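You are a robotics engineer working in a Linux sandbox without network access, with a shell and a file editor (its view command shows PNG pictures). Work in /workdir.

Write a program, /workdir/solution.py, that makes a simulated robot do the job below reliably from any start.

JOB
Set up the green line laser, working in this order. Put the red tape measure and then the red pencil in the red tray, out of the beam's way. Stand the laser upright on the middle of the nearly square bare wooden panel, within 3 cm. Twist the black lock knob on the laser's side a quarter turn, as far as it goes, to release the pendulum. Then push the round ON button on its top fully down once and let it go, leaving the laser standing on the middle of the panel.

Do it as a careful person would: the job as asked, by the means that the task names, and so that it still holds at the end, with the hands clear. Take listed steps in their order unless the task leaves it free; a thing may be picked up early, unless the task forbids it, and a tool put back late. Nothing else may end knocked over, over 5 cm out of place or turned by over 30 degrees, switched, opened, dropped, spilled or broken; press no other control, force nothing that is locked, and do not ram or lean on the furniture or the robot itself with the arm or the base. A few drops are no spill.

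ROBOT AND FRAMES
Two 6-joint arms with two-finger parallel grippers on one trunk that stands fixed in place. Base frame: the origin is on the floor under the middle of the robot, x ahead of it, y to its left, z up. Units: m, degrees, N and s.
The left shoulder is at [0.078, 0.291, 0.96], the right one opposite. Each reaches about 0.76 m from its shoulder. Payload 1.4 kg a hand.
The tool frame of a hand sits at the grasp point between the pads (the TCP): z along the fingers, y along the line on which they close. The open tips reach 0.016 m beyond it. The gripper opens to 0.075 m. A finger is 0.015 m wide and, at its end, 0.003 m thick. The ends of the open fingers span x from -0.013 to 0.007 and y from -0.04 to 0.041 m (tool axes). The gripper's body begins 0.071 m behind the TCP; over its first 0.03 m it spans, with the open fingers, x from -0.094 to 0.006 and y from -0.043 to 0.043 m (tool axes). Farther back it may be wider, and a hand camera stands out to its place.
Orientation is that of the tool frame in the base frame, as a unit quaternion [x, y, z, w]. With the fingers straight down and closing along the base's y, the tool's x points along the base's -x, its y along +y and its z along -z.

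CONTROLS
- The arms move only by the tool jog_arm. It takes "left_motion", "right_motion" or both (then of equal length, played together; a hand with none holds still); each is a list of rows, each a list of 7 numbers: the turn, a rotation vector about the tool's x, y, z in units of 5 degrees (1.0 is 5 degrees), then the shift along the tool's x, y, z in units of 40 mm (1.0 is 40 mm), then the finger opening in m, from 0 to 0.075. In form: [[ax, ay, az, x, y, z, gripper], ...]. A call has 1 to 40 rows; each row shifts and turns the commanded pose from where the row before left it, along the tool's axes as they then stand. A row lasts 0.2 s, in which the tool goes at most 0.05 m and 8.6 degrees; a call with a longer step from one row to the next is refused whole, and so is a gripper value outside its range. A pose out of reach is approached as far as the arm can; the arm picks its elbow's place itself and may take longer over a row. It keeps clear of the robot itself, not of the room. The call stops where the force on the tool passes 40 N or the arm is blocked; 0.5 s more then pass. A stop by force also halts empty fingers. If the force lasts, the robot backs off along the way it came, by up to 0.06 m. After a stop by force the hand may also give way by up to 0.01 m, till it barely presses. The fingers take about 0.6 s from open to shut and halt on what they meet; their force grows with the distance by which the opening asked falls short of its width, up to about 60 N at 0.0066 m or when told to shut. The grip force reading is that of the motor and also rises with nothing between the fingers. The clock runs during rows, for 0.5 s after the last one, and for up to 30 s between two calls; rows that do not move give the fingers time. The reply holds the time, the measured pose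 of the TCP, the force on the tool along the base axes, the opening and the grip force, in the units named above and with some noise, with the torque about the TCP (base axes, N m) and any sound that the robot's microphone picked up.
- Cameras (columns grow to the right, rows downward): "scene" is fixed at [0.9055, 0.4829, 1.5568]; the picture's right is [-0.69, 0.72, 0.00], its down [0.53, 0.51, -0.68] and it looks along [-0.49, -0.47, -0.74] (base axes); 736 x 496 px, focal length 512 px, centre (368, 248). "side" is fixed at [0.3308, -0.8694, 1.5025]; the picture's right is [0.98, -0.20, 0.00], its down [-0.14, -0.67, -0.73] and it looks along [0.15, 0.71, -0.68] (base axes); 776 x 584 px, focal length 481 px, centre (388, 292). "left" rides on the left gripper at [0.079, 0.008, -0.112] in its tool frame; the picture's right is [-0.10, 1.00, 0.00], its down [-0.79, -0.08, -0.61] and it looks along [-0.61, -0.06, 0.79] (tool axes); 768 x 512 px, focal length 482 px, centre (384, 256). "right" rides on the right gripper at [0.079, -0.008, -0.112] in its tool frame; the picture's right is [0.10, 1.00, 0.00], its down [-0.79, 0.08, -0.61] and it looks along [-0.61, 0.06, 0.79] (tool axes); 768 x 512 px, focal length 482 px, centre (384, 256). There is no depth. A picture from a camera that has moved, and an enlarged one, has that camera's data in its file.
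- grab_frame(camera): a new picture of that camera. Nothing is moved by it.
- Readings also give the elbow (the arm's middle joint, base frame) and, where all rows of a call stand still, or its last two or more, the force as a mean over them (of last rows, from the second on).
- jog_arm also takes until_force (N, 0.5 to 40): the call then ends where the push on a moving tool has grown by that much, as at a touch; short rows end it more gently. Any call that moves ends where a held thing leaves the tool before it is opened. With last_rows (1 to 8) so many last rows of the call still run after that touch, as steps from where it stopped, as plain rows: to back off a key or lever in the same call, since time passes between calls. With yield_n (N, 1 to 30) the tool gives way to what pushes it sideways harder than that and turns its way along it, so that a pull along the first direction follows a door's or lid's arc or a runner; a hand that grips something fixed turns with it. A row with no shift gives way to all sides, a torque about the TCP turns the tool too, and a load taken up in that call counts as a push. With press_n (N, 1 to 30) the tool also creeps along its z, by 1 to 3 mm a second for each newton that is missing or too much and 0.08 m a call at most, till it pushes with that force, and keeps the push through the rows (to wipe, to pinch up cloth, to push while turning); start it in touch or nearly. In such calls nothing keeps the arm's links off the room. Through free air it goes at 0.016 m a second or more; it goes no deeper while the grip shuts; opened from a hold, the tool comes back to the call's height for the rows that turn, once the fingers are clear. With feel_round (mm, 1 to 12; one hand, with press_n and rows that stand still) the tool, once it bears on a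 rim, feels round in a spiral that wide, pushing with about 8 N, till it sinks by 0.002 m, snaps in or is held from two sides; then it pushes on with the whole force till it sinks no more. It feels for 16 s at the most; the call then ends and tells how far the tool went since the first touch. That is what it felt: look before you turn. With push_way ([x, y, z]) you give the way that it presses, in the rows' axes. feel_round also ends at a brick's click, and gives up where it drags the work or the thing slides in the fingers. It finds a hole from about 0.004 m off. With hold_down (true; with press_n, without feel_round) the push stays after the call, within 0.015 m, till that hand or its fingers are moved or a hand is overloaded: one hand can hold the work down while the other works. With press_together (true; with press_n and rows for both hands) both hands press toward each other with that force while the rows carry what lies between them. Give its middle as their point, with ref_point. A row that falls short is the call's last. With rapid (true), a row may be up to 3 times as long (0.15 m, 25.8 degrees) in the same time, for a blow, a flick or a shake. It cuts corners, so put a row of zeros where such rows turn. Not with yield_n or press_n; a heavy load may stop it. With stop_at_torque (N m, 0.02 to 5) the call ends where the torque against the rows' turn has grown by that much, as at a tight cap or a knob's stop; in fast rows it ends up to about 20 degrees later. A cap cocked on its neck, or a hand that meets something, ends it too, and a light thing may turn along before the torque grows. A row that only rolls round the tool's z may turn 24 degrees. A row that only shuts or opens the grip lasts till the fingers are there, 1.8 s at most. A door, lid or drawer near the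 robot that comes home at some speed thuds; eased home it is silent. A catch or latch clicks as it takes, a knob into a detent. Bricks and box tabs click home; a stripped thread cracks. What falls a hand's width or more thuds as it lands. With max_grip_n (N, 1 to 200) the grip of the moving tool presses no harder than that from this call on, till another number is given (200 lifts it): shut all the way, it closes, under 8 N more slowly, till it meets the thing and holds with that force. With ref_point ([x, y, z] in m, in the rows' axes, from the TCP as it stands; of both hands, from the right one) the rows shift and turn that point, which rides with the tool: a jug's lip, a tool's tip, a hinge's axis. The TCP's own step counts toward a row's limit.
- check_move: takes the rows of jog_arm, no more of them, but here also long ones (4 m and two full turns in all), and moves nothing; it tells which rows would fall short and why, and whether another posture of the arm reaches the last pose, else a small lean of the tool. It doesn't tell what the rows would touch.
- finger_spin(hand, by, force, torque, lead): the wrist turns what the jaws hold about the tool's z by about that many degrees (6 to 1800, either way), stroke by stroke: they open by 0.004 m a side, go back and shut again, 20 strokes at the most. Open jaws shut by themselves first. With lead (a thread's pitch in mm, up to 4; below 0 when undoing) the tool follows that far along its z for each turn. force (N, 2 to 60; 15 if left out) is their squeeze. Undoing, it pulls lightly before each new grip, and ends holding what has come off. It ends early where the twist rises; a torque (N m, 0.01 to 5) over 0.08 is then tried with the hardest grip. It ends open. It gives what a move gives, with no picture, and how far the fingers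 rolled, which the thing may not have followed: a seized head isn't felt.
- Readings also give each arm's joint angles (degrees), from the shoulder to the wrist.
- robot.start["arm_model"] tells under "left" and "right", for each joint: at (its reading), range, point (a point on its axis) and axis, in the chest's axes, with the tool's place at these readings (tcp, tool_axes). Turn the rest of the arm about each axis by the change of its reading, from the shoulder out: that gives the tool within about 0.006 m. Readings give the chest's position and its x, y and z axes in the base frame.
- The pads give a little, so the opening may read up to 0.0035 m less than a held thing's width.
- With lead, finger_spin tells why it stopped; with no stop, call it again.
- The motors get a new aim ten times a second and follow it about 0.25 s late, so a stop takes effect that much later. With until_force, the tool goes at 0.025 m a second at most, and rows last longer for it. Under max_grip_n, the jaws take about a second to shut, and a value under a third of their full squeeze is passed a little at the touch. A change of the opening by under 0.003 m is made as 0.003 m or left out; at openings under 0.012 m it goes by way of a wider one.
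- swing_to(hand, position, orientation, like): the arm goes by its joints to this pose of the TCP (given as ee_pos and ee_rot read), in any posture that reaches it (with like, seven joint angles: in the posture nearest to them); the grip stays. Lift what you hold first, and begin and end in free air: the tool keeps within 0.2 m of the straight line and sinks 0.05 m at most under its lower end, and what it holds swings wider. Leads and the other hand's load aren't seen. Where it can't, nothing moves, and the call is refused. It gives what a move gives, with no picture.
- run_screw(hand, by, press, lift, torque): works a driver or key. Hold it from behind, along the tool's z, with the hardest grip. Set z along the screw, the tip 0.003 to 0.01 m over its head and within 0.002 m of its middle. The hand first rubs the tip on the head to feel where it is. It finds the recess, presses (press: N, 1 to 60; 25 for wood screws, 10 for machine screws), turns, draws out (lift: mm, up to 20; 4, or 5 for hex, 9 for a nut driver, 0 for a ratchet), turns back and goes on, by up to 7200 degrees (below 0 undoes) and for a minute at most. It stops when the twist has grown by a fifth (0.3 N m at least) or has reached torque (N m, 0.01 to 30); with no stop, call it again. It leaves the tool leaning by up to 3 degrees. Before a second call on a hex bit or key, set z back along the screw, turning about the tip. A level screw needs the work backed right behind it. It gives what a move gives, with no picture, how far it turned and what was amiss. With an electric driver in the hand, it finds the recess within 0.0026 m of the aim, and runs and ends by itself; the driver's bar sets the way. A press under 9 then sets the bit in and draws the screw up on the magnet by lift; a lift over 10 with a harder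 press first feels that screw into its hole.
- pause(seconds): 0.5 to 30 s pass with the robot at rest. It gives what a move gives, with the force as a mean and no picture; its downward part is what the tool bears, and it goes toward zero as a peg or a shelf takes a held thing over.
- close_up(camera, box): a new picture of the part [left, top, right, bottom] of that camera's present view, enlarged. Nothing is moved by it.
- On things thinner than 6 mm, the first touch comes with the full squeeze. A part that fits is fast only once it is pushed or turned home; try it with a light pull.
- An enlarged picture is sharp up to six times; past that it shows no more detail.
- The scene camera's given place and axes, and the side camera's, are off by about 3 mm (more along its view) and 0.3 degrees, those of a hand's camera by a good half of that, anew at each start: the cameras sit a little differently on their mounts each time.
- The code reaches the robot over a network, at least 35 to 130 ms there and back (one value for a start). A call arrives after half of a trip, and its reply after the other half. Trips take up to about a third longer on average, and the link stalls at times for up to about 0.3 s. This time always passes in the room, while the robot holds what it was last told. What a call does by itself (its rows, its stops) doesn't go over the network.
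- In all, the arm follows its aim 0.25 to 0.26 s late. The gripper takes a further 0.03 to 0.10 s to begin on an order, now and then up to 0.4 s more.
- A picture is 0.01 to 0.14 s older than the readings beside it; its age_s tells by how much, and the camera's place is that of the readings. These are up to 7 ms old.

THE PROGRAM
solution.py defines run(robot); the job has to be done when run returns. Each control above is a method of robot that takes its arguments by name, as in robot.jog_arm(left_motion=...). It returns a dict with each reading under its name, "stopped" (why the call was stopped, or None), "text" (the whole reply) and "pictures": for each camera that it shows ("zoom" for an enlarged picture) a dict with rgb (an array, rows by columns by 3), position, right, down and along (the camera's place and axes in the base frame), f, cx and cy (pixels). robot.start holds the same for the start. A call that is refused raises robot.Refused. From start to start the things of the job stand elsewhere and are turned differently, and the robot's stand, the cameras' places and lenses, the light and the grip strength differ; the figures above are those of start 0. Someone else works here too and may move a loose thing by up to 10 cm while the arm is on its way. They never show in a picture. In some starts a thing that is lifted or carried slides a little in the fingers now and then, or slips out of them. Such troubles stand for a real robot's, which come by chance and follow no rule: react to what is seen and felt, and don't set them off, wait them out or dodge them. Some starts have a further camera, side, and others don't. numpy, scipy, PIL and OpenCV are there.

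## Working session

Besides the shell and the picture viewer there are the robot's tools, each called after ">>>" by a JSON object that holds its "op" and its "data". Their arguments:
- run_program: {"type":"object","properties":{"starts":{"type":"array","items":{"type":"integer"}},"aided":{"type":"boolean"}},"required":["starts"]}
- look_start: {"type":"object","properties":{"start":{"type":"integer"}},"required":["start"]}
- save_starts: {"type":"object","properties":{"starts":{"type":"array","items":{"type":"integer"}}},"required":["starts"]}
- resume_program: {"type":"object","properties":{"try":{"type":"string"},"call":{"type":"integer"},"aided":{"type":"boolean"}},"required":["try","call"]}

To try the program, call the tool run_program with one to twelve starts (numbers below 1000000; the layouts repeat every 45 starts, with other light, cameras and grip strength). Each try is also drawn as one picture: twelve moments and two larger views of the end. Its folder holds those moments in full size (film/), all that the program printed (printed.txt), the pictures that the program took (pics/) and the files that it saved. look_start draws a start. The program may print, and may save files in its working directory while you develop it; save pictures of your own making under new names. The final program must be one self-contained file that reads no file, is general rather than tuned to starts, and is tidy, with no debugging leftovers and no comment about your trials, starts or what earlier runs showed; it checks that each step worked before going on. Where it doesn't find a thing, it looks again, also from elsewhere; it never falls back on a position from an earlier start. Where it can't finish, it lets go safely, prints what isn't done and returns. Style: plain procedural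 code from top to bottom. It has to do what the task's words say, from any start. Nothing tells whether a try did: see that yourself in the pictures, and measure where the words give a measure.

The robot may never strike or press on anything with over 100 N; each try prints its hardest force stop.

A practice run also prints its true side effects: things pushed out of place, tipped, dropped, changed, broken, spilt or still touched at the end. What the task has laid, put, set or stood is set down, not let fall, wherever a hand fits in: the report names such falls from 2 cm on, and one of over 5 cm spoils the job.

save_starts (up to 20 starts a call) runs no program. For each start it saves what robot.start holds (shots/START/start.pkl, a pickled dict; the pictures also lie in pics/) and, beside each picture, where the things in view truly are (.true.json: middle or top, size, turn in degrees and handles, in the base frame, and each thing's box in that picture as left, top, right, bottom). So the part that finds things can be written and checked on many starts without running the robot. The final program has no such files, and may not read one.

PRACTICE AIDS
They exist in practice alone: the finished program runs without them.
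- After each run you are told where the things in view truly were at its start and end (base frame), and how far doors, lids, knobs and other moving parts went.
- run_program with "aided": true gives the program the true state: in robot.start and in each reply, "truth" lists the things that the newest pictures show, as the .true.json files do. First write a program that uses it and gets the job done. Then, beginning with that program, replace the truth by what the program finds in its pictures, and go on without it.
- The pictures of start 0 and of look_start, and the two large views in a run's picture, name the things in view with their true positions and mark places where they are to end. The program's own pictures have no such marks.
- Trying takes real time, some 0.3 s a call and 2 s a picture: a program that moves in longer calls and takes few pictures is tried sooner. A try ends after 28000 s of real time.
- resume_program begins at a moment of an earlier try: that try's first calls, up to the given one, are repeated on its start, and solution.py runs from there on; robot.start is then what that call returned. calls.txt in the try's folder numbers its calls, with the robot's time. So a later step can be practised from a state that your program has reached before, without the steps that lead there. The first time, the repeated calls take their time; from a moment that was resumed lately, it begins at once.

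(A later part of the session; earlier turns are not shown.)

>>> {"op": "run_program", "data": {"starts": [173,174,175,176,177,179,141,171]}}

```text
start 173: the program ran to its end; ended at 254 s after 182 calls; force stops 0; side effects: none; picture: runs/026_start173/film.png
truly, at the start (base frame, m): tape measure middle [0.42, -0.18, 0.737], turned -32.0 degrees; coffee pod tray middle [0.517, -0.42, 0.745], turned 177.0 degrees; carpenter's pencil middle [0.568, -0.156, 0.724], turned 0.0 degrees; line laser middle [0.416, 0.298, 0.77], turned 173.0 degrees; bare wood panel middle [0.559, 0.064, 0.729], turned 170.0 degrees; laser pendulum lock middle [0.423, 0.352, 0.778], turned to 0.0 degrees (shut 0.0, open 90.0); line laser power button middle [0.414, 0.283, 0.822], slid to -0.0 (shut 0.0, open 0.004); cordless orbital sander switch middle [0.69, 0.21, 0.786], turned to -0.0 degrees (shut 0.0, open 50.0)
truly, at the end (base frame, m): tape measure middle [0.581, -0.451, 0.741], turned -29.0 degrees; coffee pod tray middle [0.517, -0.42, 0.745], turned 177.0 degrees; carpenter's pencil middle [0.506, -0.421, 0.728], turned 42.0 degrees; line laser middle [0.562, 0.064, 0.788], turned -113.0 degrees; bare wood panel middle [0.559, 0.064, 0.729], turned 170.0 degrees; laser pendulum lock middle [0.512, 0.085, 0.796], turned to 90.0 degrees (shut 0.0, open 90.0); line laser power button middle [0.576, 0.059, 0.84], slid to -0.0 (shut 0.0, open 0.004)
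truly, parts that move: laser pendulum lock turns from 0 (shut) to 90 (open) degrees: 0 at the start, 0 to 90 on the way, 90 at the end; line laser power button slides from 0 (shut) to 4 (open) mm: -0 at the start, -0 to 4 on the way, -0 at the end; cordless orbital sander switch turns from 0 (shut) to 50 (open) degrees: -0 at the start, -0 to -0 on the way, -0 at the end; cordless orbital sander dust fan turns from 0 (shut) to 360 (open) degrees: 0 at the start, 0 to 0 on the way, 0 at the end; battery pack test button slides from 0 (shut) to 4 (open) mm: -0 at the start, -0 to -0 on the way, -0 at the end; battery pack release latch turns from 0 (shut) to 14 (open) degrees: -0 at the start, -0 to -0 on the way, -0 at the end; drywall screw slides from 0 (shut) to 21 (open) mm: 0 at the start, 0 to 21 on the way, 0 at the end; cordless drill driver trigger slides from 0 (shut) to 8 (open) mm: -0 at the start, -0 to -0 on the way, -0 at the end

start 174: the program ran to its end; ended at 246 s after 169 calls; force stops 0; side effects: none; picture: runs/026_start174/film.png
truly, at the start (base frame, m): tape measure middle [0.637, -0.286, 0.737], turned -48.0 degrees; coffee pod tray middle [0.521, -0.463, 0.745], turned 179.0 degrees; carpenter's pencil middle [0.609, -0.18, 0.724], turned 10.0 degrees; line laser middle [0.533, 0.187, 0.77], turned -175.0 degrees; bare wood panel middle [0.534, -0.021, 0.729], turned 97.0 degrees; laser pendulum lock middle [0.528, 0.241, 0.778], turned to 0.0 degrees (shut 0.0, open 90.0); line laser power button middle [0.534, 0.172, 0.822], slid to -0.0 (shut 0.0, open 0.004)
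truly, at the end (base frame, m): tape measure middle [0.58, -0.489, 0.741], turned -26.0 degrees; coffee pod tray middle [0.522, -0.466, 0.745], turned 180.0 degrees; carpenter's pencil middle [0.528, -0.421, 0.728], turned 14.0 degrees; line laser middle [0.533, -0.021, 0.788], turned -122.0 degrees; bare wood panel middle [0.534, -0.021, 0.729], turned 97.0 degrees; laser pendulum lock middle [0.487, 0.007, 0.796], turned to 90.0 degrees (shut 0.0, open 90.0); line laser power button middle [0.546, -0.029, 0.84], slid to -0.0 (shut 0.0, open 0.004)
truly, parts that move: laser pendulum lock turns from 0 (shut) to 90 (open) degrees: 0 at the start, 0 to 90 on the way, 90 at the end; line laser power button slides from 0 (shut) to 4 (open) mm: -0 at the start, -0 to 4 on the way, -0 at the end; cordless orbital sander switch turns from 0 (shut) to 50 (open) degrees: -0 at the start, -0 to -0 on the way, -0 at the end; cordless orbital sander dust fan turns from 0 (shut) to 360 (open) degrees: 0 at the start, 0 to 0 on the way, 0 at the end; drywall screw slides from 0 (shut) to 21 (open) mm: 0 at the start, 0 to 21 on the way, 21 at the end; battery pack test button slides from 0 (shut) to 4 (open) mm: -0 at the start, -0 to -0 on the way, -0 at the end; battery pack release latch turns from 0 (shut) to 14 (open) degrees: -0 at the start, -0 to -0 on the way, -0 at the end; cordless drill driver trigger slides from 0 (shut) to 8 (open) mm: -0 at the start, -0 to -0 on the way, -0 at the end

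start 175: the program ran to its end; ended at 256 s after 189 calls; force stops 0; side effects: none; picture: runs/026_start175/film.png
truly, at the start (base frame, m): tape measure middle [0.411, -0.273, 0.737], turned -45.0 degrees; coffee pod tray middle [0.469, -0.503, 0.745], turned 6.0 degrees; carpenter's pencil middle [0.554, -0.093, 0.724], turned 86.0 degrees; line laser middle [0.449, 0.348, 0.77], turned 10.0 degrees; bare wood panel middle [0.406, -0.01, 0.729], turned 7.0 degrees; laser pendulum lock middle [0.459, 0.294, 0.778], turned to 0.0 degrees (shut 0.0, open 90.0); line laser power button middle [0.447, 0.363, 0.822], slid to -0.0 (shut 0.0, open 0.004); cordless orbital sander switch middle [0.64, 0.16, 0.786], turned to -0.0 degrees (shut 0.0, open 50.0); battery pack test button middle [0.634, -0.41, 0.738], slid to -0.0 (shut 0.0, open 0.004)
truly, at the end (base frame, m): tape measure middle [0.528, -0.483, 0.741], turned -68.0 degrees; coffee pod tray middle [0.468, -0.508, 0.745], turned 7.0 degrees; carpenter's pencil middle [0.483, -0.548, 0.728], turned -8.0 degrees; line laser middle [0.406, -0.006, 0.788], turned -30.0 degrees; bare wood panel middle [0.406, -0.01, 0.729], turned 7.0 degrees; laser pendulum lock middle [0.378, -0.052, 0.796], turned to 90.0 degrees (shut 0.0, open 90.0); line laser power button middle [0.413, 0.007, 0.84], slid to -0.0 (shut 0.0, open 0.004)
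truly, parts that move: laser pendulum lock turns from 0 (shut) to 90 (open) degrees: 0 at the start, 0 to 90 on the way, 90 at the end; line laser power button slides from 0 (shut) to 4 (open) mm: -0 at the start, -0 to 4 on the way, -0 at the end; cordless orbital sander switch turns from 0 (shut) to 50 (open) degrees: -0 at the start, -0 to -0 on the way, -0 at the end; battery pack test button slides from 0 (shut) to 4 (open) mm: -0 at the start, -0 to -0 on the way, -0 at the end; cordless orbital sander dust fan turns from 0 (shut) to 360 (open) degrees: 0 at the start, 0 to 0 on the way, 0 at the end; drywall screw slides from 0 (shut) to 21 (open) mm: 0 at the start, 0 to 21 on the way, 0 at the end; battery pack release latch turns from 0 (shut) to 14 (open) degrees: -0 at the start, -0 to -0 on the way, -0 at the end; cordless drill driver trigger slides from 0 (shut) to 8 (open) mm: -0 at the start, -0 to -0 on the way, -0 at the end

start 176: the program ran to its end; ended at 233 s after 177 calls; force stops 0; side effects: none; picture: runs/026_start176/film.png
truly, at the start (base frame, m): tape measure middle [0.472, -0.189, 0.737], turned 95.0 degrees; coffee pod tray middle [0.611, -0.406, 0.745], turned -91.0 degrees; carpenter's pencil middle [0.617, -0.223, 0.724], turned -171.0 degrees; line laser middle [0.476, 0.32, 0.77], turned -147.0 degrees; bare wood panel middle [0.586, 0.103, 0.729], turned 59.0 degrees; laser pendulum lock middle [0.446, 0.365, 0.778], turned to 0.0 degrees (shut 0.0, open 90.0); line laser power button middle [0.484, 0.307, 0.822], slid to -0.0 (shut 0.0, open 0.004)
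truly, at the end (base frame, m): tape measure middle [0.585, -0.36, 0.741], turned 89.0 degrees; coffee pod tray middle [0.611, -0.406, 0.745], turned -91.0 degrees; carpenter's pencil middle [0.604, -0.467, 0.728], turned 179.0 degrees; line laser middle [0.586, 0.106, 0.788], turned -113.0 degrees; bare wood panel middle [0.586, 0.103, 0.729], turned 59.0 degrees; laser pendulum lock middle [0.536, 0.127, 0.796], turned to 90.0 degrees (shut 0.0, open 90.0); line laser power button middle [0.6, 0.1, 0.84], slid to -0.0 (shut 0.0, open 0.004)
truly, parts that move: laser pendulum lock turns from 0 (shut) to 90 (open) degrees: 0 at the start, 0 to 90 on the way, 90 at the end; line laser power button slides from 0 (shut) to 4 (open) mm: -0 at the start, -0 to 4 on the way, -0 at the end; cordless orbital sander switch turns from 0 (shut) to 50 (open) degrees: -0 at the start, -0 to -0 on the way, -0 at the end; cordless orbital sander dust fan turns from 0 (shut) to 360 (open) degrees: 0 at the start, 0 to 0 on the way, 0 at the end; drywall screw slides from 0 (shut) to 21 (open) mm: 0 at the start, 0 to 21 on the way, 0 at the end; battery pack test button slides from 0 (shut) to 4 (open) mm: -0 at the start, -0 to -0 on the way, -0 at the end; battery pack release latch turns from 0 (shut) to 14 (open) degrees: -0 at the start, -0 to -0 on the way, -0 at the end; cordless drill driver trigger slides from 0 (shut) to 8 (open) mm: -0 at the start, -0 to -0 on the way, -0 at the end

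start 177: the program ran to its end; ended at 257 s after 190 calls; force stops 0; side effects: none; picture: runs/026_start177/film.png
truly, at the start (base frame, m): tape measure middle [0.5, -0.387, 0.737], turned -180.0 degrees; coffee pod tray middle [0.477, -0.587, 0.745], turned -109.0 degrees; carpenter's pencil middle [0.404, -0.196, 0.724], turned 0.0 degrees; line laser middle [0.4, 0.241, 0.77], turned -25.0 degrees; bare wood panel middle [0.453, -0.027, 0.729], turned -53.0 degrees; laser pendulum lock middle [0.378, 0.192, 0.778], turned to 0.0 degrees (shut 0.0, open 90.0); line laser power button middle [0.406, 0.254, 0.822], slid to -0.0 (shut 0.0, open 0.004); cordless orbital sander switch middle [0.64, 0.11, 0.786], turned to -0.0 degrees (shut 0.0, open 50.0); drywall screw middle [0.675, -0.19, 0.78], slid to 0.0 (shut 0.0, open 0.021); drywall screw middle [0.675, -0.11, 0.78], slid to 0.0 (shut 0.0, open 0.021)
truly, at the end (base frame, m): tape measure middle [0.514, -0.559, 0.741], turned 176.0 degrees; coffee pod tray middle [0.475, -0.59, 0.745], turned -109.0 degrees; carpenter's pencil middle [0.436, -0.584, 0.728], turned -94.0 degrees; line laser middle [0.45, -0.025, 0.788], turned -130.0 degrees; bare wood panel middle [0.453, -0.027, 0.729], turned -53.0 degrees; laser pendulum lock middle [0.408, 0.01, 0.796], turned to 89.9 degrees (shut 0.0, open 90.0); line laser power button middle [0.462, -0.034, 0.84], slid to -0.0 (shut 0.0, open 0.004)
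truly, parts that move: laser pendulum lock turns from 0 (shut) to 90 (open) degrees: 0 at the start, 0 to 90 on the way, 89.9 at the end; line laser power button slides from 0 (shut) to 4 (open) mm: -0 at the start, -0 to 4 on the way, -0 at the end; cordless orbital sander switch turns from 0 (shut) to 50 (open) degrees: -0 at the start, -0 to -0 on the way, -0 at the end; drywall screw slides from 0 (shut) to 21 (open) mm: 0 at the start, 0 to 21 on the way, 21 at the end; cordless orbital sander dust fan turns from 0 (shut) to 360 (open) degrees: 0 at the start, 0 to 0 on the way, 0 at the end; battery pack test button slides from 0 (shut) to 4 (open) mm: -0 at the start, -0 to -0 on the way, -0 at the end; battery pack release latch turns from 0 (shut) to 14 (open) degrees: -0 at the start, -0 to -0 on the way, -0 at the end; cordless drill driver trigger slides from 0 (shut) to 8 (open) mm: -0 at the start, -0 to -0 on the way, -0 at the end

start 179: the program ran to its end; ended at 277 s after 208 calls; force stops 0; side effects: bare panel was pushed out of place; picture: runs/026_start179/film.png
truly, at the start (base frame, m): tape measure middle [0.48, -0.23, 0.737], turned 162.0 degrees; coffee pod tray middle [0.495, -0.422, 0.745], turned 177.0 degrees; carpenter's pencil middle [0.488, -0.14, 0.724], turned 162.0 degrees; line laser middle [0.485, 0.296, 0.77], turned -70.0 degrees; bare wood panel middle [0.528, 0.048, 0.729], turned 69.0 degrees; laser pendulum lock middle [0.434, 0.277, 0.778], turned to 0.0 degrees (shut 0.0, open 90.0); line laser power button middle [0.499, 0.301, 0.822], slid to -0.0 (shut 0.0, open 0.004); cordless orbital sander switch middle [0.69, 0.16, 0.786], turned to -0.0 degrees (shut 0.0, open 50.0)
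truly, at the end (base frame, m): tape measure middle [0.55, -0.441, 0.741], turned 161.0 degrees; coffee pod tray middle [0.495, -0.422, 0.745], turned 177.0 degrees; carpenter's pencil middle [0.487, -0.377, 0.728], turned -169.0 degrees; line laser middle [0.534, -0.029, 0.788], turned -122.0 degrees; bare wood panel middle [0.531, -0.028, 0.729], turned 67.0 degrees; laser pendulum lock middle [0.488, -0.001, 0.796], turned to 90.0 degrees (shut 0.0, open 90.0); line laser power button middle [0.547, -0.037, 0.84], slid to -0.0 (shut 0.0, open 0.004)
truly, parts that move: laser pendulum lock turns from 0 (shut) to 90 (open) degrees: 0 at the start, 0 to 90 on the way, 90 at the end; line laser power button slides from 0 (shut) to 4 (open) mm: -0 at the start, -0 to 4 on the way, -0 at the end; cordless orbital sander switch turns from 0 (shut) to 50 (open) degrees: -0 at the start, -0 to -0 on the way, -0 at the end; cordless orbital sander dust fan turns from 0 (shut) to 360 (open) degrees: 0 at the start, 0 to 0 on the way, 0 at the end; drywall screw slides from 0 (shut) to 21 (open) mm: 0 at the start, 0 to 21 on the way, 21 at the end; battery pack test button slides from 0 (shut) to 4 (open) mm: -0 at the start, -0 to -0 on the way, -0 at the end; battery pack release latch turns from 0 (shut) to 14 (open) degrees: -0 at the start, -0 to -0 on the way, -0 at the end; cordless drill driver trigger slides from 0 (shut) to 8 (open) mm: -0 at the start, -0 to -0 on the way, -0 at the end

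start 141: the program ran to its end; ended at 240 s after 175 calls; force stops 0; side effects: none; picture: runs/026_start141/film.png
truly, at the start (base frame, m): tape measure middle [0.658, -0.255, 0.737], turned 8.0 degrees; coffee pod tray middle [0.535, -0.474, 0.745], turned -85.0 degrees; carpenter's pencil middle [0.45, -0.133, 0.724], turned 100.0 degrees; line laser middle [0.549, 0.278, 0.77], turned -176.0 degrees; bare wood panel middle [0.578, -0.01, 0.729], turned -1.0 degrees; laser pendulum lock middle [0.545, 0.332, 0.778], turned to 0.0 degrees (shut 0.0, open 90.0); line laser power button middle [0.55, 0.263, 0.822], slid to -0.0 (shut 0.0, open 0.004)
truly, at the end (base frame, m): tape measure middle [0.505, -0.438, 0.741], turned 5.0 degrees; coffee pod tray middle [0.535, -0.474, 0.745], turned -85.0 degrees; carpenter's pencil middle [0.497, -0.547, 0.752], turned 50.0 degrees; line laser middle [0.576, -0.011, 0.788], turned -122.0 degrees; bare wood panel middle [0.578, -0.01, 0.729], turned -1.0 degrees; laser pendulum lock middle [0.53, 0.018, 0.796], turned to 90.0 degrees (shut 0.0, open 90.0); line laser power button middle [0.589, -0.019, 0.84], slid to -0.0 (shut 0.0, open 0.004)
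truly, parts that move: laser pendulum lock turns from 0 (shut) to 90 (open) degrees: 0 at the start, 0 to 90 on the way, 90 at the end; line laser power button slides from 0 (shut) to 4 (open) mm: -0 at the start, -0 to 4 on the way, -0 at the end; cordless orbital sander switch turns from 0 (shut) to 50 (open) degrees: -0 at the start, -0 to -0 on the way, -0 at the end; cordless orbital sander dust fan turns from 0 (shut) to 360 (open) degrees: 0 at the start, 0 to 0 on the way, 0 at the end; battery pack test button slides from 0 (shut) to 4 (open) mm: -0 at the start, -0 to -0 on the way, -0 at the end; battery pack release latch turns from 0 (shut) to 14 (open) degrees: -0 at the start, -0 to -0 on the way, -0 at the end; drywall screw slides from 0 (shut) to 21 (open) mm: 0 at the start, 0 to 21 on the way, 0 at the end; cordless drill driver trigger slides from 0 (shut) to 8 (open) mm: -0 at the start, -0 to -0 on the way, -0 at the end

start 171: the program ran to its end; ended at 287 s after 208 calls; force stops 0; side effects: none; picture: runs/026_start171/film.png
truly, at the start (base frame, m): tape measure middle [0.444, -0.217, 0.737], turned 25.0 degrees; coffee pod tray middle [0.541, -0.434, 0.745], turned -75.0 degrees; carpenter's pencil middle [0.605, -0.168, 0.724], turned -72.0 degrees; line laser middle [0.433, 0.36, 0.77], turned 153.0 degrees; bare wood panel middle [0.531, 0.052, 0.729], turned -7.0 degrees; laser pendulum lock middle [0.458, 0.408, 0.778], turned to 0.0 degrees (shut 0.0, open 90.0); line laser power button middle [0.426, 0.346, 0.822], slid to -0.0 (shut 0.0, open 0.004); cordless orbital sander switch middle [0.69, 0.21, 0.786], turned to -0.0 degrees (shut 0.0, open 50.0)
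truly, at the end (base frame, m): tape measure middle [0.524, -0.484, 0.741], turned 1.0 degrees; coffee pod tray middle [0.54, -0.435, 0.745], turned -75.0 degrees; carpenter's pencil middle [0.589, -0.434, 0.728], turned -60.0 degrees; line laser middle [0.533, 0.051, 0.788], turned -54.0 degrees; bare wood panel middle [0.531, 0.052, 0.729], turned -7.0 degrees; laser pendulum lock middle [0.49, 0.019, 0.796], turned to 90.0 degrees (shut 0.0, open 90.0); line laser power button middle [0.545, 0.059, 0.84], slid to -0.0 (shut 0.0, open 0.004)
truly, parts that move: laser pendulum lock turns from 0 (shut) to 90 (open) degrees: 0 at the start, 0 to 90 on the way, 90 at the end; line laser power button slides from 0 (shut) to 4 (open) mm: -0 at the start, -0 to 4 on the way, -0 at the end; cordless orbital sander switch turns from 0 (shut) to 50 (open) degrees: -0 at the start, -0 to -0 on the way, -0 at the end; cordless orbital sander dust fan turns from 0 (shut) to 360 (open) degrees: 0 at the start, 0 to 0 on the way, 0 at the end; drywall screw slides from 0 (shut) to 21 (open) mm: 0 at the start, 0 to 21 on the way, 0 at the end; battery pack test button slides from 0 (shut) to 4 (open) mm: -0 at the start, -0 to -0 on the way, -0 at the end; battery pack release latch turns from 0 (shut) to 14 (open) degrees: -0 at the start, -0 to -0 on the way, -0 at the end; cordless drill driver trigger slides from 0 (shut) to 8 (open) mm: -0 at the start, -0 to -0 on the way, -0 at the end
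```

```bash
cd /workdir/dev && export OMP_NUM_THREADS=1 && python an.py 26; cat dv.sh; ./dv.sh 26_179 60 150 | grep -v -e located -e mount -e "  miss" | head -120
```

```text
== 026_start141
   [69] confirm pencil f482 0.62 [16.3 -4. 0. 0.3] [ 0.46 -0.1399] 0.72 100.0
   [72] confirm pencil f482 0.69 [ 2.3 -9.3 0. 0.1] [ 0.4623 -0.1491] 0.72 100.1
   [82] down [ 3.7 -2.1 9.9 -0.5 -0.6 0.1] [-5.8, 1.9, 7.5] 0.0107
   [145] turned [-1.4 -6. 3.9 -0.4 -0.3 -0.6] 0.0075 [-3.3, 3.0, 6.1] [-0.03, 0.44, -0.1]
   tar0.7/0.4 per1.8/0.8 r0.56 r1.00 c287 lal1.2/1.1 c2 twl0.0 -45 45 c3 prr2.1 pT/-2.7 p1/-2.8 c3
== 026_start171
   [50] confirm tape f482 0.9 [40.9 50.7 0. 1.9] [ 0.4844 -0.173 ] 0.722 26.0
   [52] failure noted
   [78] shove pencil 0.7 0 30
   [90] shoved [7.4 2.8 3.5] [4.5, 0.7, -1.3]
   [94] confirm pencil f2114 0.0 [0. 0. 0. 0.] [ 0.6064 -0.1653] 0.72 -72.8
   side tar0.4/0.3 tar0.4/0.3 per4.2/2.4 per0.8/0.4 r1.00 c325 lal3.7/0.6 c5 twr0.2 -45 45 c3 prl1.0 pT/-4.3 p1/-4.7 c3
== 026_start173
   tar0.9/0.5 per0.5/0.2 r1.00 c275 lal1.2/0.8 c4 twl0.1 -44 45 c4 prl1.5 pT/-2.7 p1/-3.7 c4
== 026_start174
   [135] miss [-11.4 3.8 5. 0.9 0.2 1.4] 16
   [140] turned [-2. -5. 5.1 -0.1 -0.2 -1. ] 0.0074 [-4.4, 2.6, 5.1] [-0.12, 0.39, -0.12]
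   tar1.2/0.7 per0.6/0.3 r1.00 c209 lal0.6/0.4 c4 twl0.1 -45 45 c4 prr1.5 pT/-3.5 p1/-4.2 c4
== 026_start175
   [16] confirm laser f599 0.8 [-2.9 12.1 -0.7 0.3] [0.4428 0.3544] 0.7205 10.1
   [53] confirm tape f482 0.99 [ 63. 6.9 0. -13.7] [ 0.4629 -0.26 ] 0.724 -59.2
   [55] failure noted
   [76] down [ 6.5 -1.1 9.6 -0.5 -1.2 -0.3] [-1.9, 0.1, 5.0] 0.0673
   side tar0.9/0.4 tar0.8/0.3 per0.9/0.5 r1.00 c358 lal3.0/0.3 c6 twr2.1 -45 45 c5 prl0.2 pT/-3.9 p1/-4.4 c5
== 026_start176
   [90] down [ 9. -2.9 2.2 -0.4 -2. 0. ] [-6.1, 2.3, 4.7] 0.0109
   [96] miss [-0.5 4.5 -3.4 0.6 0.2 -0. ] 58
   side tar0.2/0.1 per2.1/0.6 r1.00 c242 lal0.5/0.5 c3 twl0.0 -44 44 c3 prl2.0 pT/-2.0 p1/-2.5 c3
== 026_start177
   [53] confirm tape f482 0.0 [0. 0. 0. 0.] [ 0.508 -0.3845] 0.72 -0.6
   [55] failure noted
   [57] confirm tape f3013 0.0 [0. 0. 0. 0.] [ 0.508 -0.3845] 0.72 -0.6
   [112] miss [ 3. 2.2 -3.7 0.6 -0.4 0.3] 32
   [115] confirm laser f3013 0.85 [12.7 -0.2 -1.2 0.2] [0.4074 0.2425] 0.7223 -24.4
   [168] confirm laser f482 0.6 [-1.5 -0.8 0.6 -1.8] [ 0.4543 -0.0211] 0.7384 -129.5
   side tar0.6/0.5 tar2.9/2.8 per1.1/0.3 r1.00 c271 lal1.4/0.3 c3 twl0.7 -45 45 c2 prr0.3 pT/-2.8 p1/-3.1 c2
== 026_start179
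   [115] hold 0.65 [ 3.9 0.5 -7.3 0.5 -3.7 -0.2] 0.0698
   [118] confirm panel f2470 0.98 [ 2.7 -75.6 0. -1.9] [ 0.53 -0.0302] 0.7228 66.6
   [118] MOVED panel
   [119] BLOCKED [ -6.2 30.9 -15.9]
   [123] hold 0.75 [ 12.7 -7.4 -40. 0.9 4.3 0.6] 0.0698
   [177] turned [-2.5 -5.1 4.3 -0.9 0.2 -0.9] 0.0074 [-2.2, 2.5, 4.3] [-0.13, 0.36, -0.14]
   tar0.7/0.2 per0.6/0.3 r1.00 c248 lal0.4/0.1 c253 lal0.2/0.1 c4 twl0.0 -44 45 c5 prr1.0 pT/-2.8 p1/-3.4 c5
#!/bin/bash
# dv.sh run_start from to
grep -v 'located\|mount\|settle\| miss' /workdir/runs/$(printf %03d ${1%_*})_start${1#*_}/dev.txt | cut -c1-170 | awk -F'[][]' -v a=${2:-0} -v b=${3:-9999} '$2>=a && $2<=b || !/^\[/'
[60] down [ 1.9 -1.4  6.1 -0.3 -0.7  0. ] [-4.7, 1.8, 3.9] 0.0671
[61] relaxed [ 1.7 -1.   6.  -0.3 -0.5  0.1] [-6.5, 1.7, 2.9]
[65] confirm tape f482 1.0 [ 1.7  0.3 -6.  -1.3] [ 0.5541 -0.4491] 0.7289 -19.4
[66] confirm tray f1374 0.82 [-0. -0.  0. -0.] [ 0.4918 -0.423 ] 0.7205 -3.2
[67] confirm pencil f3414 1.0 [ 0.1 -0.   0.   0.1] [ 0.4948 -0.1449] 0.72 -18.4
[67] plan pencil right 0.6 0.3 30 [ 0.494 -0.379  0.724]
[70] confirm pencil f482 1.0 [-1.   0.6  0.   0. ] [ 0.4937 -0.1443] 0.72 -18.4
[73] confirm pencil f482 0.94 [ 6.3 -2.4  0.  -0.1] [ 0.5    -0.1467] 0.72 -18.5
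[76] confirm pencil f482 0.96 [-0.4 -0.2  0.  -0. ] [ 0.4997 -0.1469] 0.72 -18.5
[79] width pencil 0.0105 [ 0.9 -1.  -1.5]
[82] confirm tray f1374 0.83 [ 0.1 -0.   0.   0. ] [ 0.4919 -0.423 ] 0.7204 -3.2
[83] carried 0.0105 [ 0.3 -1.  -1.1]
[85] down [ 2.4 -0.5  0.9  0.  -0.4 -0.4] [-1.9, 0.7, 5.6] 0.0105
[86] relaxed [ 2.5 -0.2  1.2  0.  -0.4 -0.4] [-0.8, 0.2, 4.4]
[91] ridge 1.0
[93] confirm panel f2470 1.0 [ 0.1  0.   0.  -0. ] [0.5273 0.0455] 0.7226 68.6
[94] confirm laser f3435 0.9 [ 0.1 -0.1  0.1 -0. ] [0.4862 0.2904] 0.7221 -70.0
[94] off centre 0.2483
[94] plan laser left 0.4 0.1 -50 [0.527 0.045 0.738]
[97] confirm laser f482 0.96 [-1.5  1.8 -2.  -0.2] [0.4847 0.2922] 0.7201 -70.2
[100] confirm laser f482 0.96 [-0.   1.2  0.5  0.1] [0.4847 0.2934] 0.7206 -70.1
[103] confirm laser f482 0.95 [ 0.2 -0.3 -0.7  0.2] [0.4849 0.2931] 0.7199 -69.9
[108] width laser 0.0698 [-1.6 -0.2  0.4]
[111] hold 0.63 [-1.5 -0.2  0.5  0.6 -0.3  0.2] 0.0698
[115] hold 0.65 [ 3.9  0.5 -7.3  0.5 -3.7 -0.2] 0.0698
[118] confirm panel f2470 0.98 [  2.7 -75.6   0.   -1.9] [ 0.53   -0.0302] 0.7228 66.6
[118] MOVED panel
[119] BLOCKED [ -6.2  30.9 -15.9]
[121] confirm panel f2366 1.0 [-0.4 -0.6  0.  -0. ] [ 0.5297 -0.0308] 0.7227 66.6
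[123] hold 0.75 [ 12.7  -7.4 -40.    0.9   4.3   0.6] 0.0698
[129] confirm panel f2366 1.0 [-0.4 -0.6  0.  -0. ] [ 0.5297 -0.0308] 0.7227 66.6
[130] confirm laser f3435 0.98 [-0.1 -1.4 -3.  -0.4] [0.4963 0.2204] 0.722 -100.3
[130] off centre 0.2534
[130] plan laser left 0.2 0.1 -20 [ 0.53  -0.031  0.738]
[133] confirm laser f482 0.93 [-1.1  1.5 -2.4 -0.2] [0.4952 0.2219] 0.7196 -100.5
[136] confirm laser f482 0.93 [ 0.3  1.5  0.3 -0. ] [0.4955 0.2234] 0.7199 -100.5
[139] confirm laser f482 0.91 [-0.3 -0.5  0.3  0. ] [0.4952 0.2229] 0.7202 -100.5
[143] width laser 0.0698 [-0.9 -0.7 -0.1]
[146] hold 0.96 [-0.5 -0.3 -0.4 -0.1 -0.2 -0.1] 0.0698
[150] hold 0.96 [-0.1  0.  -0.1  0.   0.1 -0. ] 0.0698
```

View /workdir/runs/026_start179/film.png

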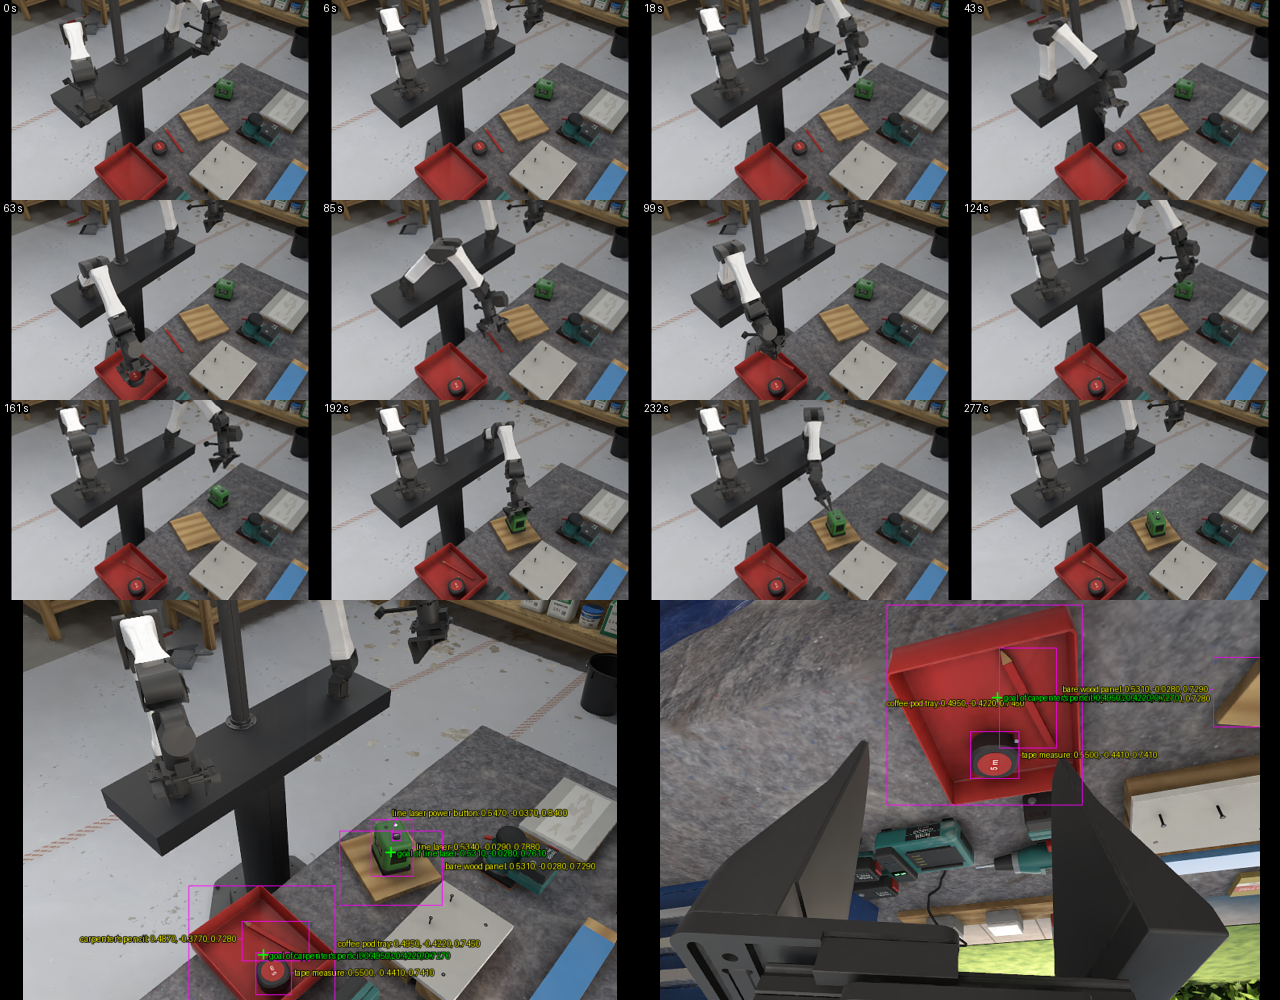

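View /workdir/runs/026_start141/film.png

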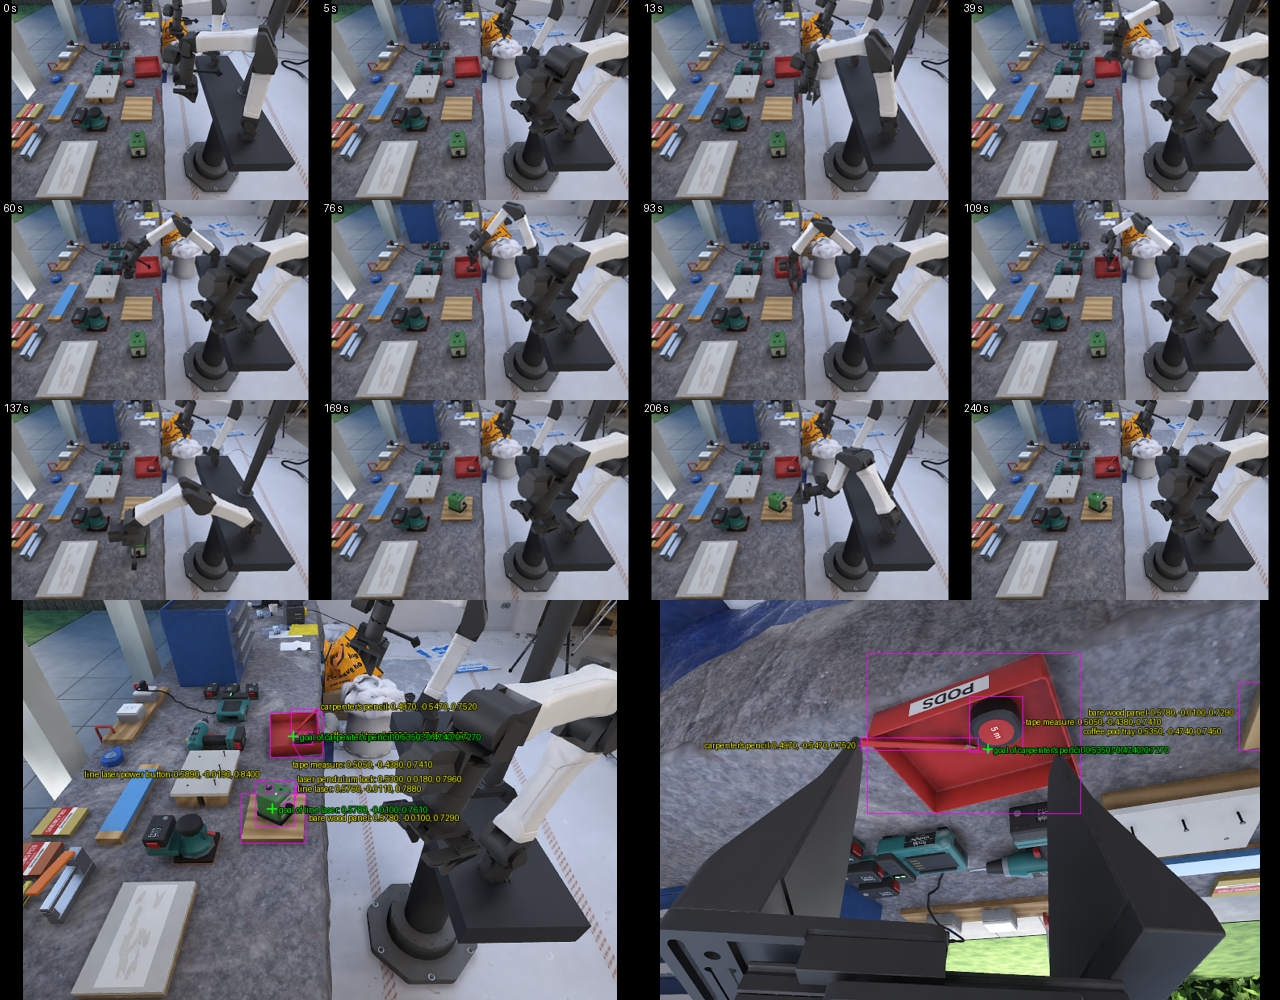

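```bash
cd /workdir/dev && export OMP_NUM_THREADS=1 && ./dv.sh 26_141 55 95; ls ../runs/026_start141/v0[6-9]*; cat mv.py; python mv.py 2 760 "../runs/026_start141/v06[3-9]*pencil*" "../runs/026_start141/v07*pencil*"
```

```text
[56] down [ 2.7  0.1  0.2 -0.2 -0.7  0.3] [-3.8, 0.4, 2.6] 0.0673
[57] relaxed [ 2.7  0.6  0.2 -0.2 -1.   0. ] [-0.5, -0.3, 2.5]
[61] confirm tape f482 1.0 [-0.3  1.3 -0.2 -0.5] [ 0.4925 -0.4311] 0.7244 4.7
[62] confirm tray f2177 0.9 [ 0.2 -0.1  0.   0.2] [ 0.5265 -0.4699] 0.7169 95.3
[63] confirm pencil f2177 0.91 [-0. -0.  0. -0.] [ 0.4443 -0.1418] 0.72 99.7
[63] plan pencil right 1.8 0.8 -49 [ 0.528 -0.49   0.724]
[66] confirm pencil f482 1.0 [-0.6  5.9  0.  -0.1] [ 0.4437 -0.1359] 0.72 99.7
[69] confirm pencil f482 0.62 [16.3 -4.   0.   0.3] [ 0.46   -0.1399] 0.72 100.0
[72] confirm pencil f482 0.69 [ 2.3 -9.3  0.   0.1] [ 0.4623 -0.1491] 0.72 100.1
[77] width pencil 0.0107 [-0.1 -1.2  0.3]
[80] confirm tray f2177 0.89 [-0.1  0.   0.  -0. ] [ 0.5265 -0.4698] 0.7167 95.3
[80] carried 0.0107 [-1.1  3.  -0.6]
[82] down [ 3.7 -2.1  9.9 -0.5 -0.6  0.1] [-5.8, 1.9, 7.5] 0.0107
[83] relaxed [ 4.  -2.4 11.  -0.6 -0.8  0.1] [-1.2, 0.0, 3.2]
[88] ridge 0.5637185
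[92] ridge 1.0
[93] confirm panel f2177 1.0 [-0.  0.  0. -0.] [ 0.5702 -0.0069] 0.7168 -0.7
[94] confirm laser f2177 0.9 [ 0.1 -0.2 -0.2 -0.1] [0.5427 0.2787] 0.719 -175.7
[94] off centre 0.287
[94] plan laser left 1.2 1.1 56 [ 0.57  -0.007  0.738]
../runs/026_start141/v061_12_tape.jpg
../runs/026_start141/v062_13_tray.jpg
../runs/026_start141/v063_14_pencil.jpg
../runs/026_start141/v066_15_pencil.jpg
../runs/026_start141/v069_16_pencil.jpg
../runs/026_start141/v072_17_pencil.jpg
../runs/026_start141/v080_18_tray.jpg
../runs/026_start141/v093_19_panel.jpg
../runs/026_start141/v094_20_laser.jpg
../runs/026_start141/v097_21_laser.jpg
import sys,glob,cv2,os
from common import montage,label
fs=[f for a in sys.argv[3:] for f in sorted(glob.glob(a))]
w=int(sys.argv[2])
cv2.imwrite('/workdir/dev/z.png',montage([label(cv2.resize(cv2.imread(f),(w,w*2//3),interpolation=cv2.INTER_AREA),os.path.basename(f)[:-4]) for f in fs],int(sys.argv[1])))
```

View /workdir/dev/z.png

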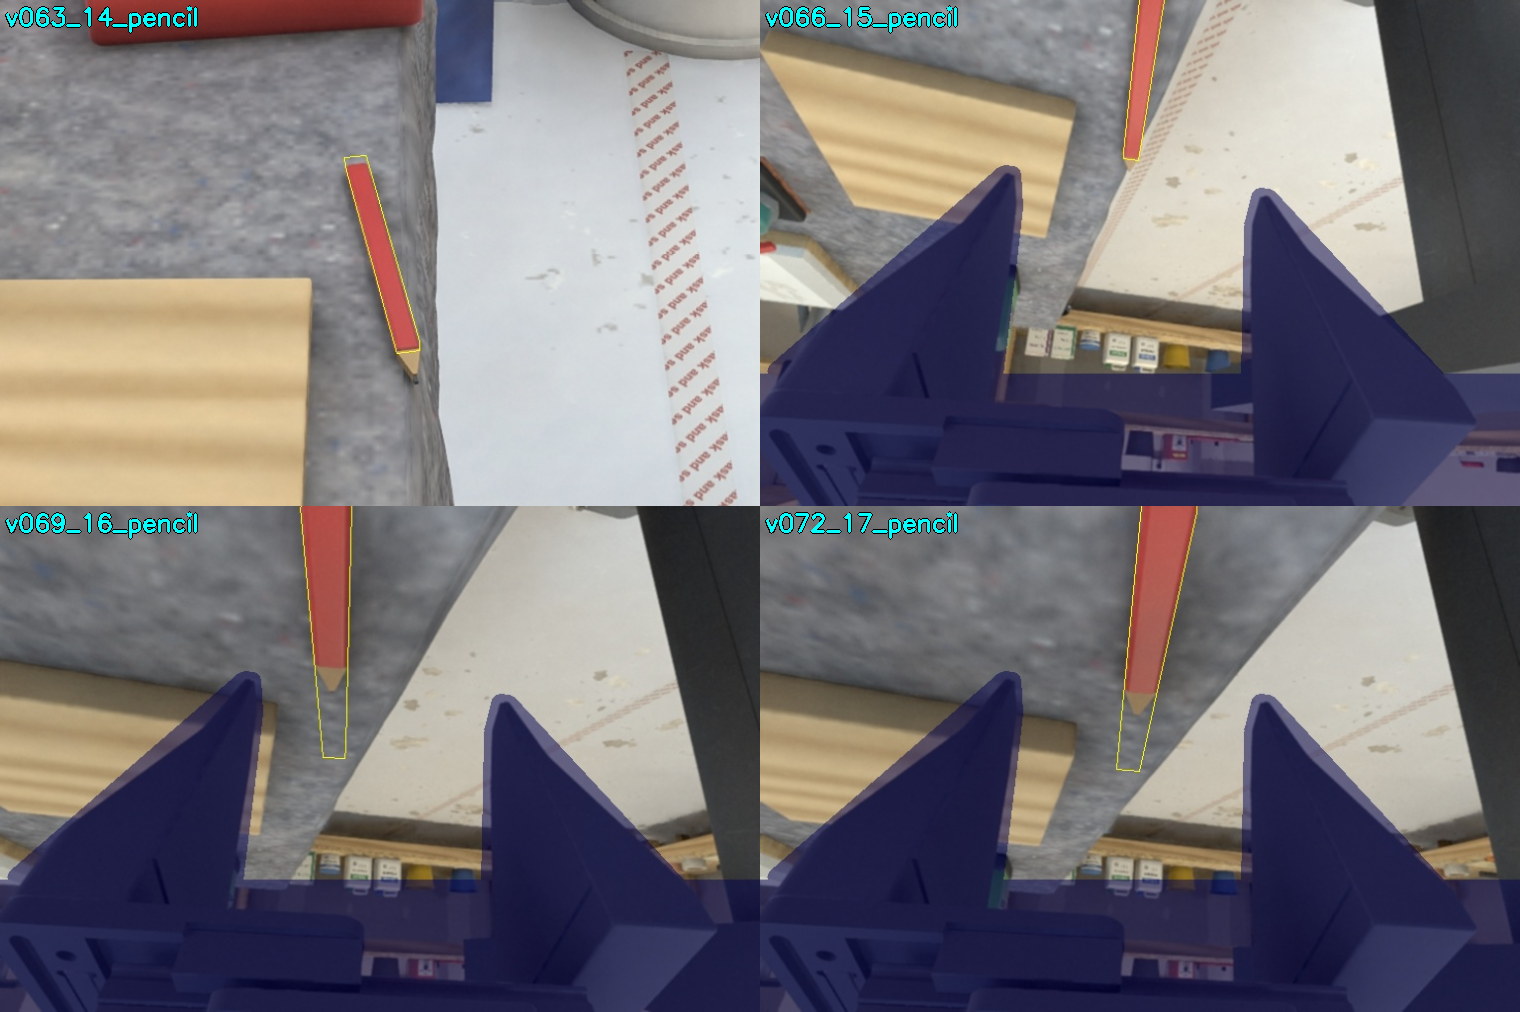

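```bash
cd /workdir/runs && for d in 01[4-9]_* 02[0-6]_*; do f=$d/dev.txt; [ -f $f ] || continue; awk -v d=$d '/ width (tape|pencil|laser)/{if(o)print d, "no carry after", o; o=$0} / carried/{o=""} END{if(o)print d,"no carry after",o}' $f; grep " hold " $f | awk -v d=$d '{gsub(/[][]/," "); if ($6<-5 || $4>5||$4<-5||$5>5||$5<-5) print d, $0}'; grep -h "HEARD" $f | grep -v click | sed "s/^/$d /"; done | cut -c1-170; ls -d 01[4-9]_* 02[0-6]_* | wc -l
```

```text
014_start95  135  hold 0.62  -0.2  0.2 -7.  -6.  -1.   1.5  0.0698
015_start96  119  hold 0.74   1.3 -0.8 -5.9 -0.6 -1.6 -0.2  0.07
015_start99 no carry after [106] width laser 0.0699 [-2.2 -0.4 -0.6]
015_start99 no carry after [127] width laser 0.0699 [-1.2 -0.3 -0.4]
015_start99  160  hold 0.85  -1.3 -2.6 -7.9 -1.3  0.5 -1.4  0.0699
016_start166  120  hold 0.43    0.3  -6.  -15.4  -5.4   0.6   1.7  0.0697
022_start153 no carry after [117] width laser 0.0698 [-0.9 -0.  -1.3]
022_start153  120  hold 0.42  -12.9 -14.1 -42.5  -5.    6.2   2.   0.0698
023_start153 no carry after [78] width laser 0.0698 [-2.4 -0.3 -0.2]
023_start153  87  hold 0.73   -6.3  -1.7 -32.5   0.4   1.   -2.8  0.0705
024_start153 no carry after [116] width laser 0.0698 [-1.5 -0.1 -0.3]
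024_start153  119  hold 0.65   -0.2 -13.4   9.1 -11.1   1.2   0.8  0.0698
024_start153  124  hold 0.73  -1.3  5.1 -5.7  1.9  0.3 -0.3  0.0698
024_start157 no carry after [54] width tape 0.0672 [-0.2  1.7 -0.8]
024_start99 no carry after [65] width tape 0.0673 [-2.2  1.4 -1.6]
024_start99  177  hold 0.88    0.8   2.2 -11.1   2.3  -1.3  -0.3  0.07
026_start179 no carry after [108] width laser 0.0698 [-1.6 -0.2  0.4]
026_start179  115  hold 0.65   3.9  0.5 -7.3  0.5 -3.7 -0.2  0.0698
026_start179  123  hold 0.75   12.7  -7.4 -40.    0.9   4.3   0.6  0.0698
53
```

```bash
cd /workdir/dev && cat ed.py rp2.py an.py; cat ../runs/026_start179/calls.txt | sed -n 108,126p | cut -c1-200
```

```text
def sub(f,a,b,n=1):
    s=open(f).read(); assert s.count(a)>=1,(f,a); open(f,'w').write(s.replace(a,b) if n==0 else s.replace(a,b,n))
def between(f,a,b,new):
    s=open(f).read(); i=s.index(a); j=s.index(b,i) if b else len(s); open(f,'w').write(s[:i]+new+s[j:])
A,B,C,D,P,F=['/workdir/dev/parts/'+n+'.py' for n in 'a_base b_see c_cloth d_arm e_plan f_steps'.split()]
from lib import *
rows=[]
for f in sorted(sum([glob.glob('/workdir/runs/%03d_*/r*.pkl'%int(k)) if k.isdigit() else glob.glob(rundir(k)+'/r*.pkl') for k in sys.argv[2:]],[])):
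    v,d=replay(f); name=d['name']
    if name not in sys.argv[1].split(','): continue
    m,P=refine(v,name,d['known'],d['prior'],*d['args'])
    t=twist_between(d['out'][1],P)*[1000,1000,1000,1,1,1]
    rows.append((name,m-d['out'][0],np.linalg.norm(t[:3])))
    if max(m,d['out'][0])>0.25 and (m<d['out'][0]-0.05 or np.linalg.norm(t[:3])>1.5 or np.abs(t[3:]).max()>(3 if name=='tape' else 1) or m<0.5 and v.f<600):
        print(f[14:],name,'f%d %.2f -> %.2f'%(v.f,d['out'][0],m),t.round(1)[[0,1,2,5]],'from prior',(twist_between(d['prior'],P)*1000)[:2].round(0),flush=True)
for n in sys.argv[1].split(','):
    a=np.array([r[1:] for r in rows if r[0]==n]); print(n,len(a),a.mean(0).round(3))
import sys,glob,re,numpy as np
G={"tray": 0.55, "panel": 0.55, "laser": 0.62, "tape": 0.85, "pencil": 0.75}
def nums(s): return np.array([float(x) for x in re.findall(r'-?\d+\.?\d*(?:e-?\d+)?',s)])
for d in sorted(sum([glob.glob('/workdir/runs/%03d_*'%int(k)) if k.isdigit() else glob.glob('/workdir/runs/%03d_start%s'%(int(k.split('_')[0]),k.split('_')[1])) for k in sys.argv[1:]],[])):
    print('==',d[14:]); brief=[]
    for l in open(d+'/dev.txt'):
        l=l.rstrip(); w=l.split(); k=w[1] if len(w)>1 else ''; v=nums(l[l.rfind('[',0,l.find(']',6)+1):l.find(']',6)]) if l.count('[')>1 else None; show=False
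        if not l.startswith('['): show=True
        elif k=='confirm': show=float(w[4])<G[w[2]] or np.linalg.norm(v[:2])>12 and w[2]!='pencil' or np.linalg.norm(v[:2])>20
        elif k=='miss': show=int(w[0][1:-1])>41 and (np.linalg.norm(v[:3])>5 or np.abs(v[3:]).max()>1.2)
        elif k=='hold': show=np.linalg.norm(v[:3])>4 or float(w[2])<.5
        elif k=='down': show=np.linalg.norm(v[:3])>8
        elif k=='width': show=np.linalg.norm(v[:3])>4 or float(w[3])<.004
        elif k=='plan': brief.append(w[2][:2]+w[3][0]+w[4]+'/'+w[5])
        elif k in('twist','press'): brief.append(k[:2]+w[2][0]+'%.1f'%float(w[-1]))
        elif k=='fin': brief.append(w[2])
        elif k=='ridge': brief.append('r%.2f'%float(w[2]))
        elif k=='lamp': brief.append('L%.1f'%(float(w[2])/(float(w[3])+.005)))
        elif k=='off': brief.append('c%.0f'%(float(w[3])*1000))
        elif k=='pushed': brief.append('p%s/%.1f'%(w[2][0],v[2]))
        elif k=='turned': show=np.linalg.norm(v[:3])>7 or np.abs(v[3:]).max()>2.5
        elif k in('located','mount','settle','carried','relaxed'): pass
        elif k=='align': brief.append('side')
        elif k=='HEARD': show=w[2:]!=['click']
        else: show=True
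        if show: print('  ',re.sub(r' +',' ',l)[:150])
    print('  ',*brief)
108 131.5 s jog_arm
109 133.3 s jog_arm
110 134.0 s jog_arm
111 134.1 s grab_frame
112 135.6 s jog_arm
113 137.3 s jog_arm
114 138.1 s jog_arm
115 138.1 s grab_frame
116 139.6 s jog_arm
117 144.0 s jog_arm
118 144.0 s close_up
119 145.5 s jog_arm
120 151.1 s jog_arm
121 151.1 s close_up
122 151.9 s jog_arm
123 152.0 s grab_frame
124 153.8 s jog_arm
125 156.0 s jog_arm
126 157.6 s jog_arm
```

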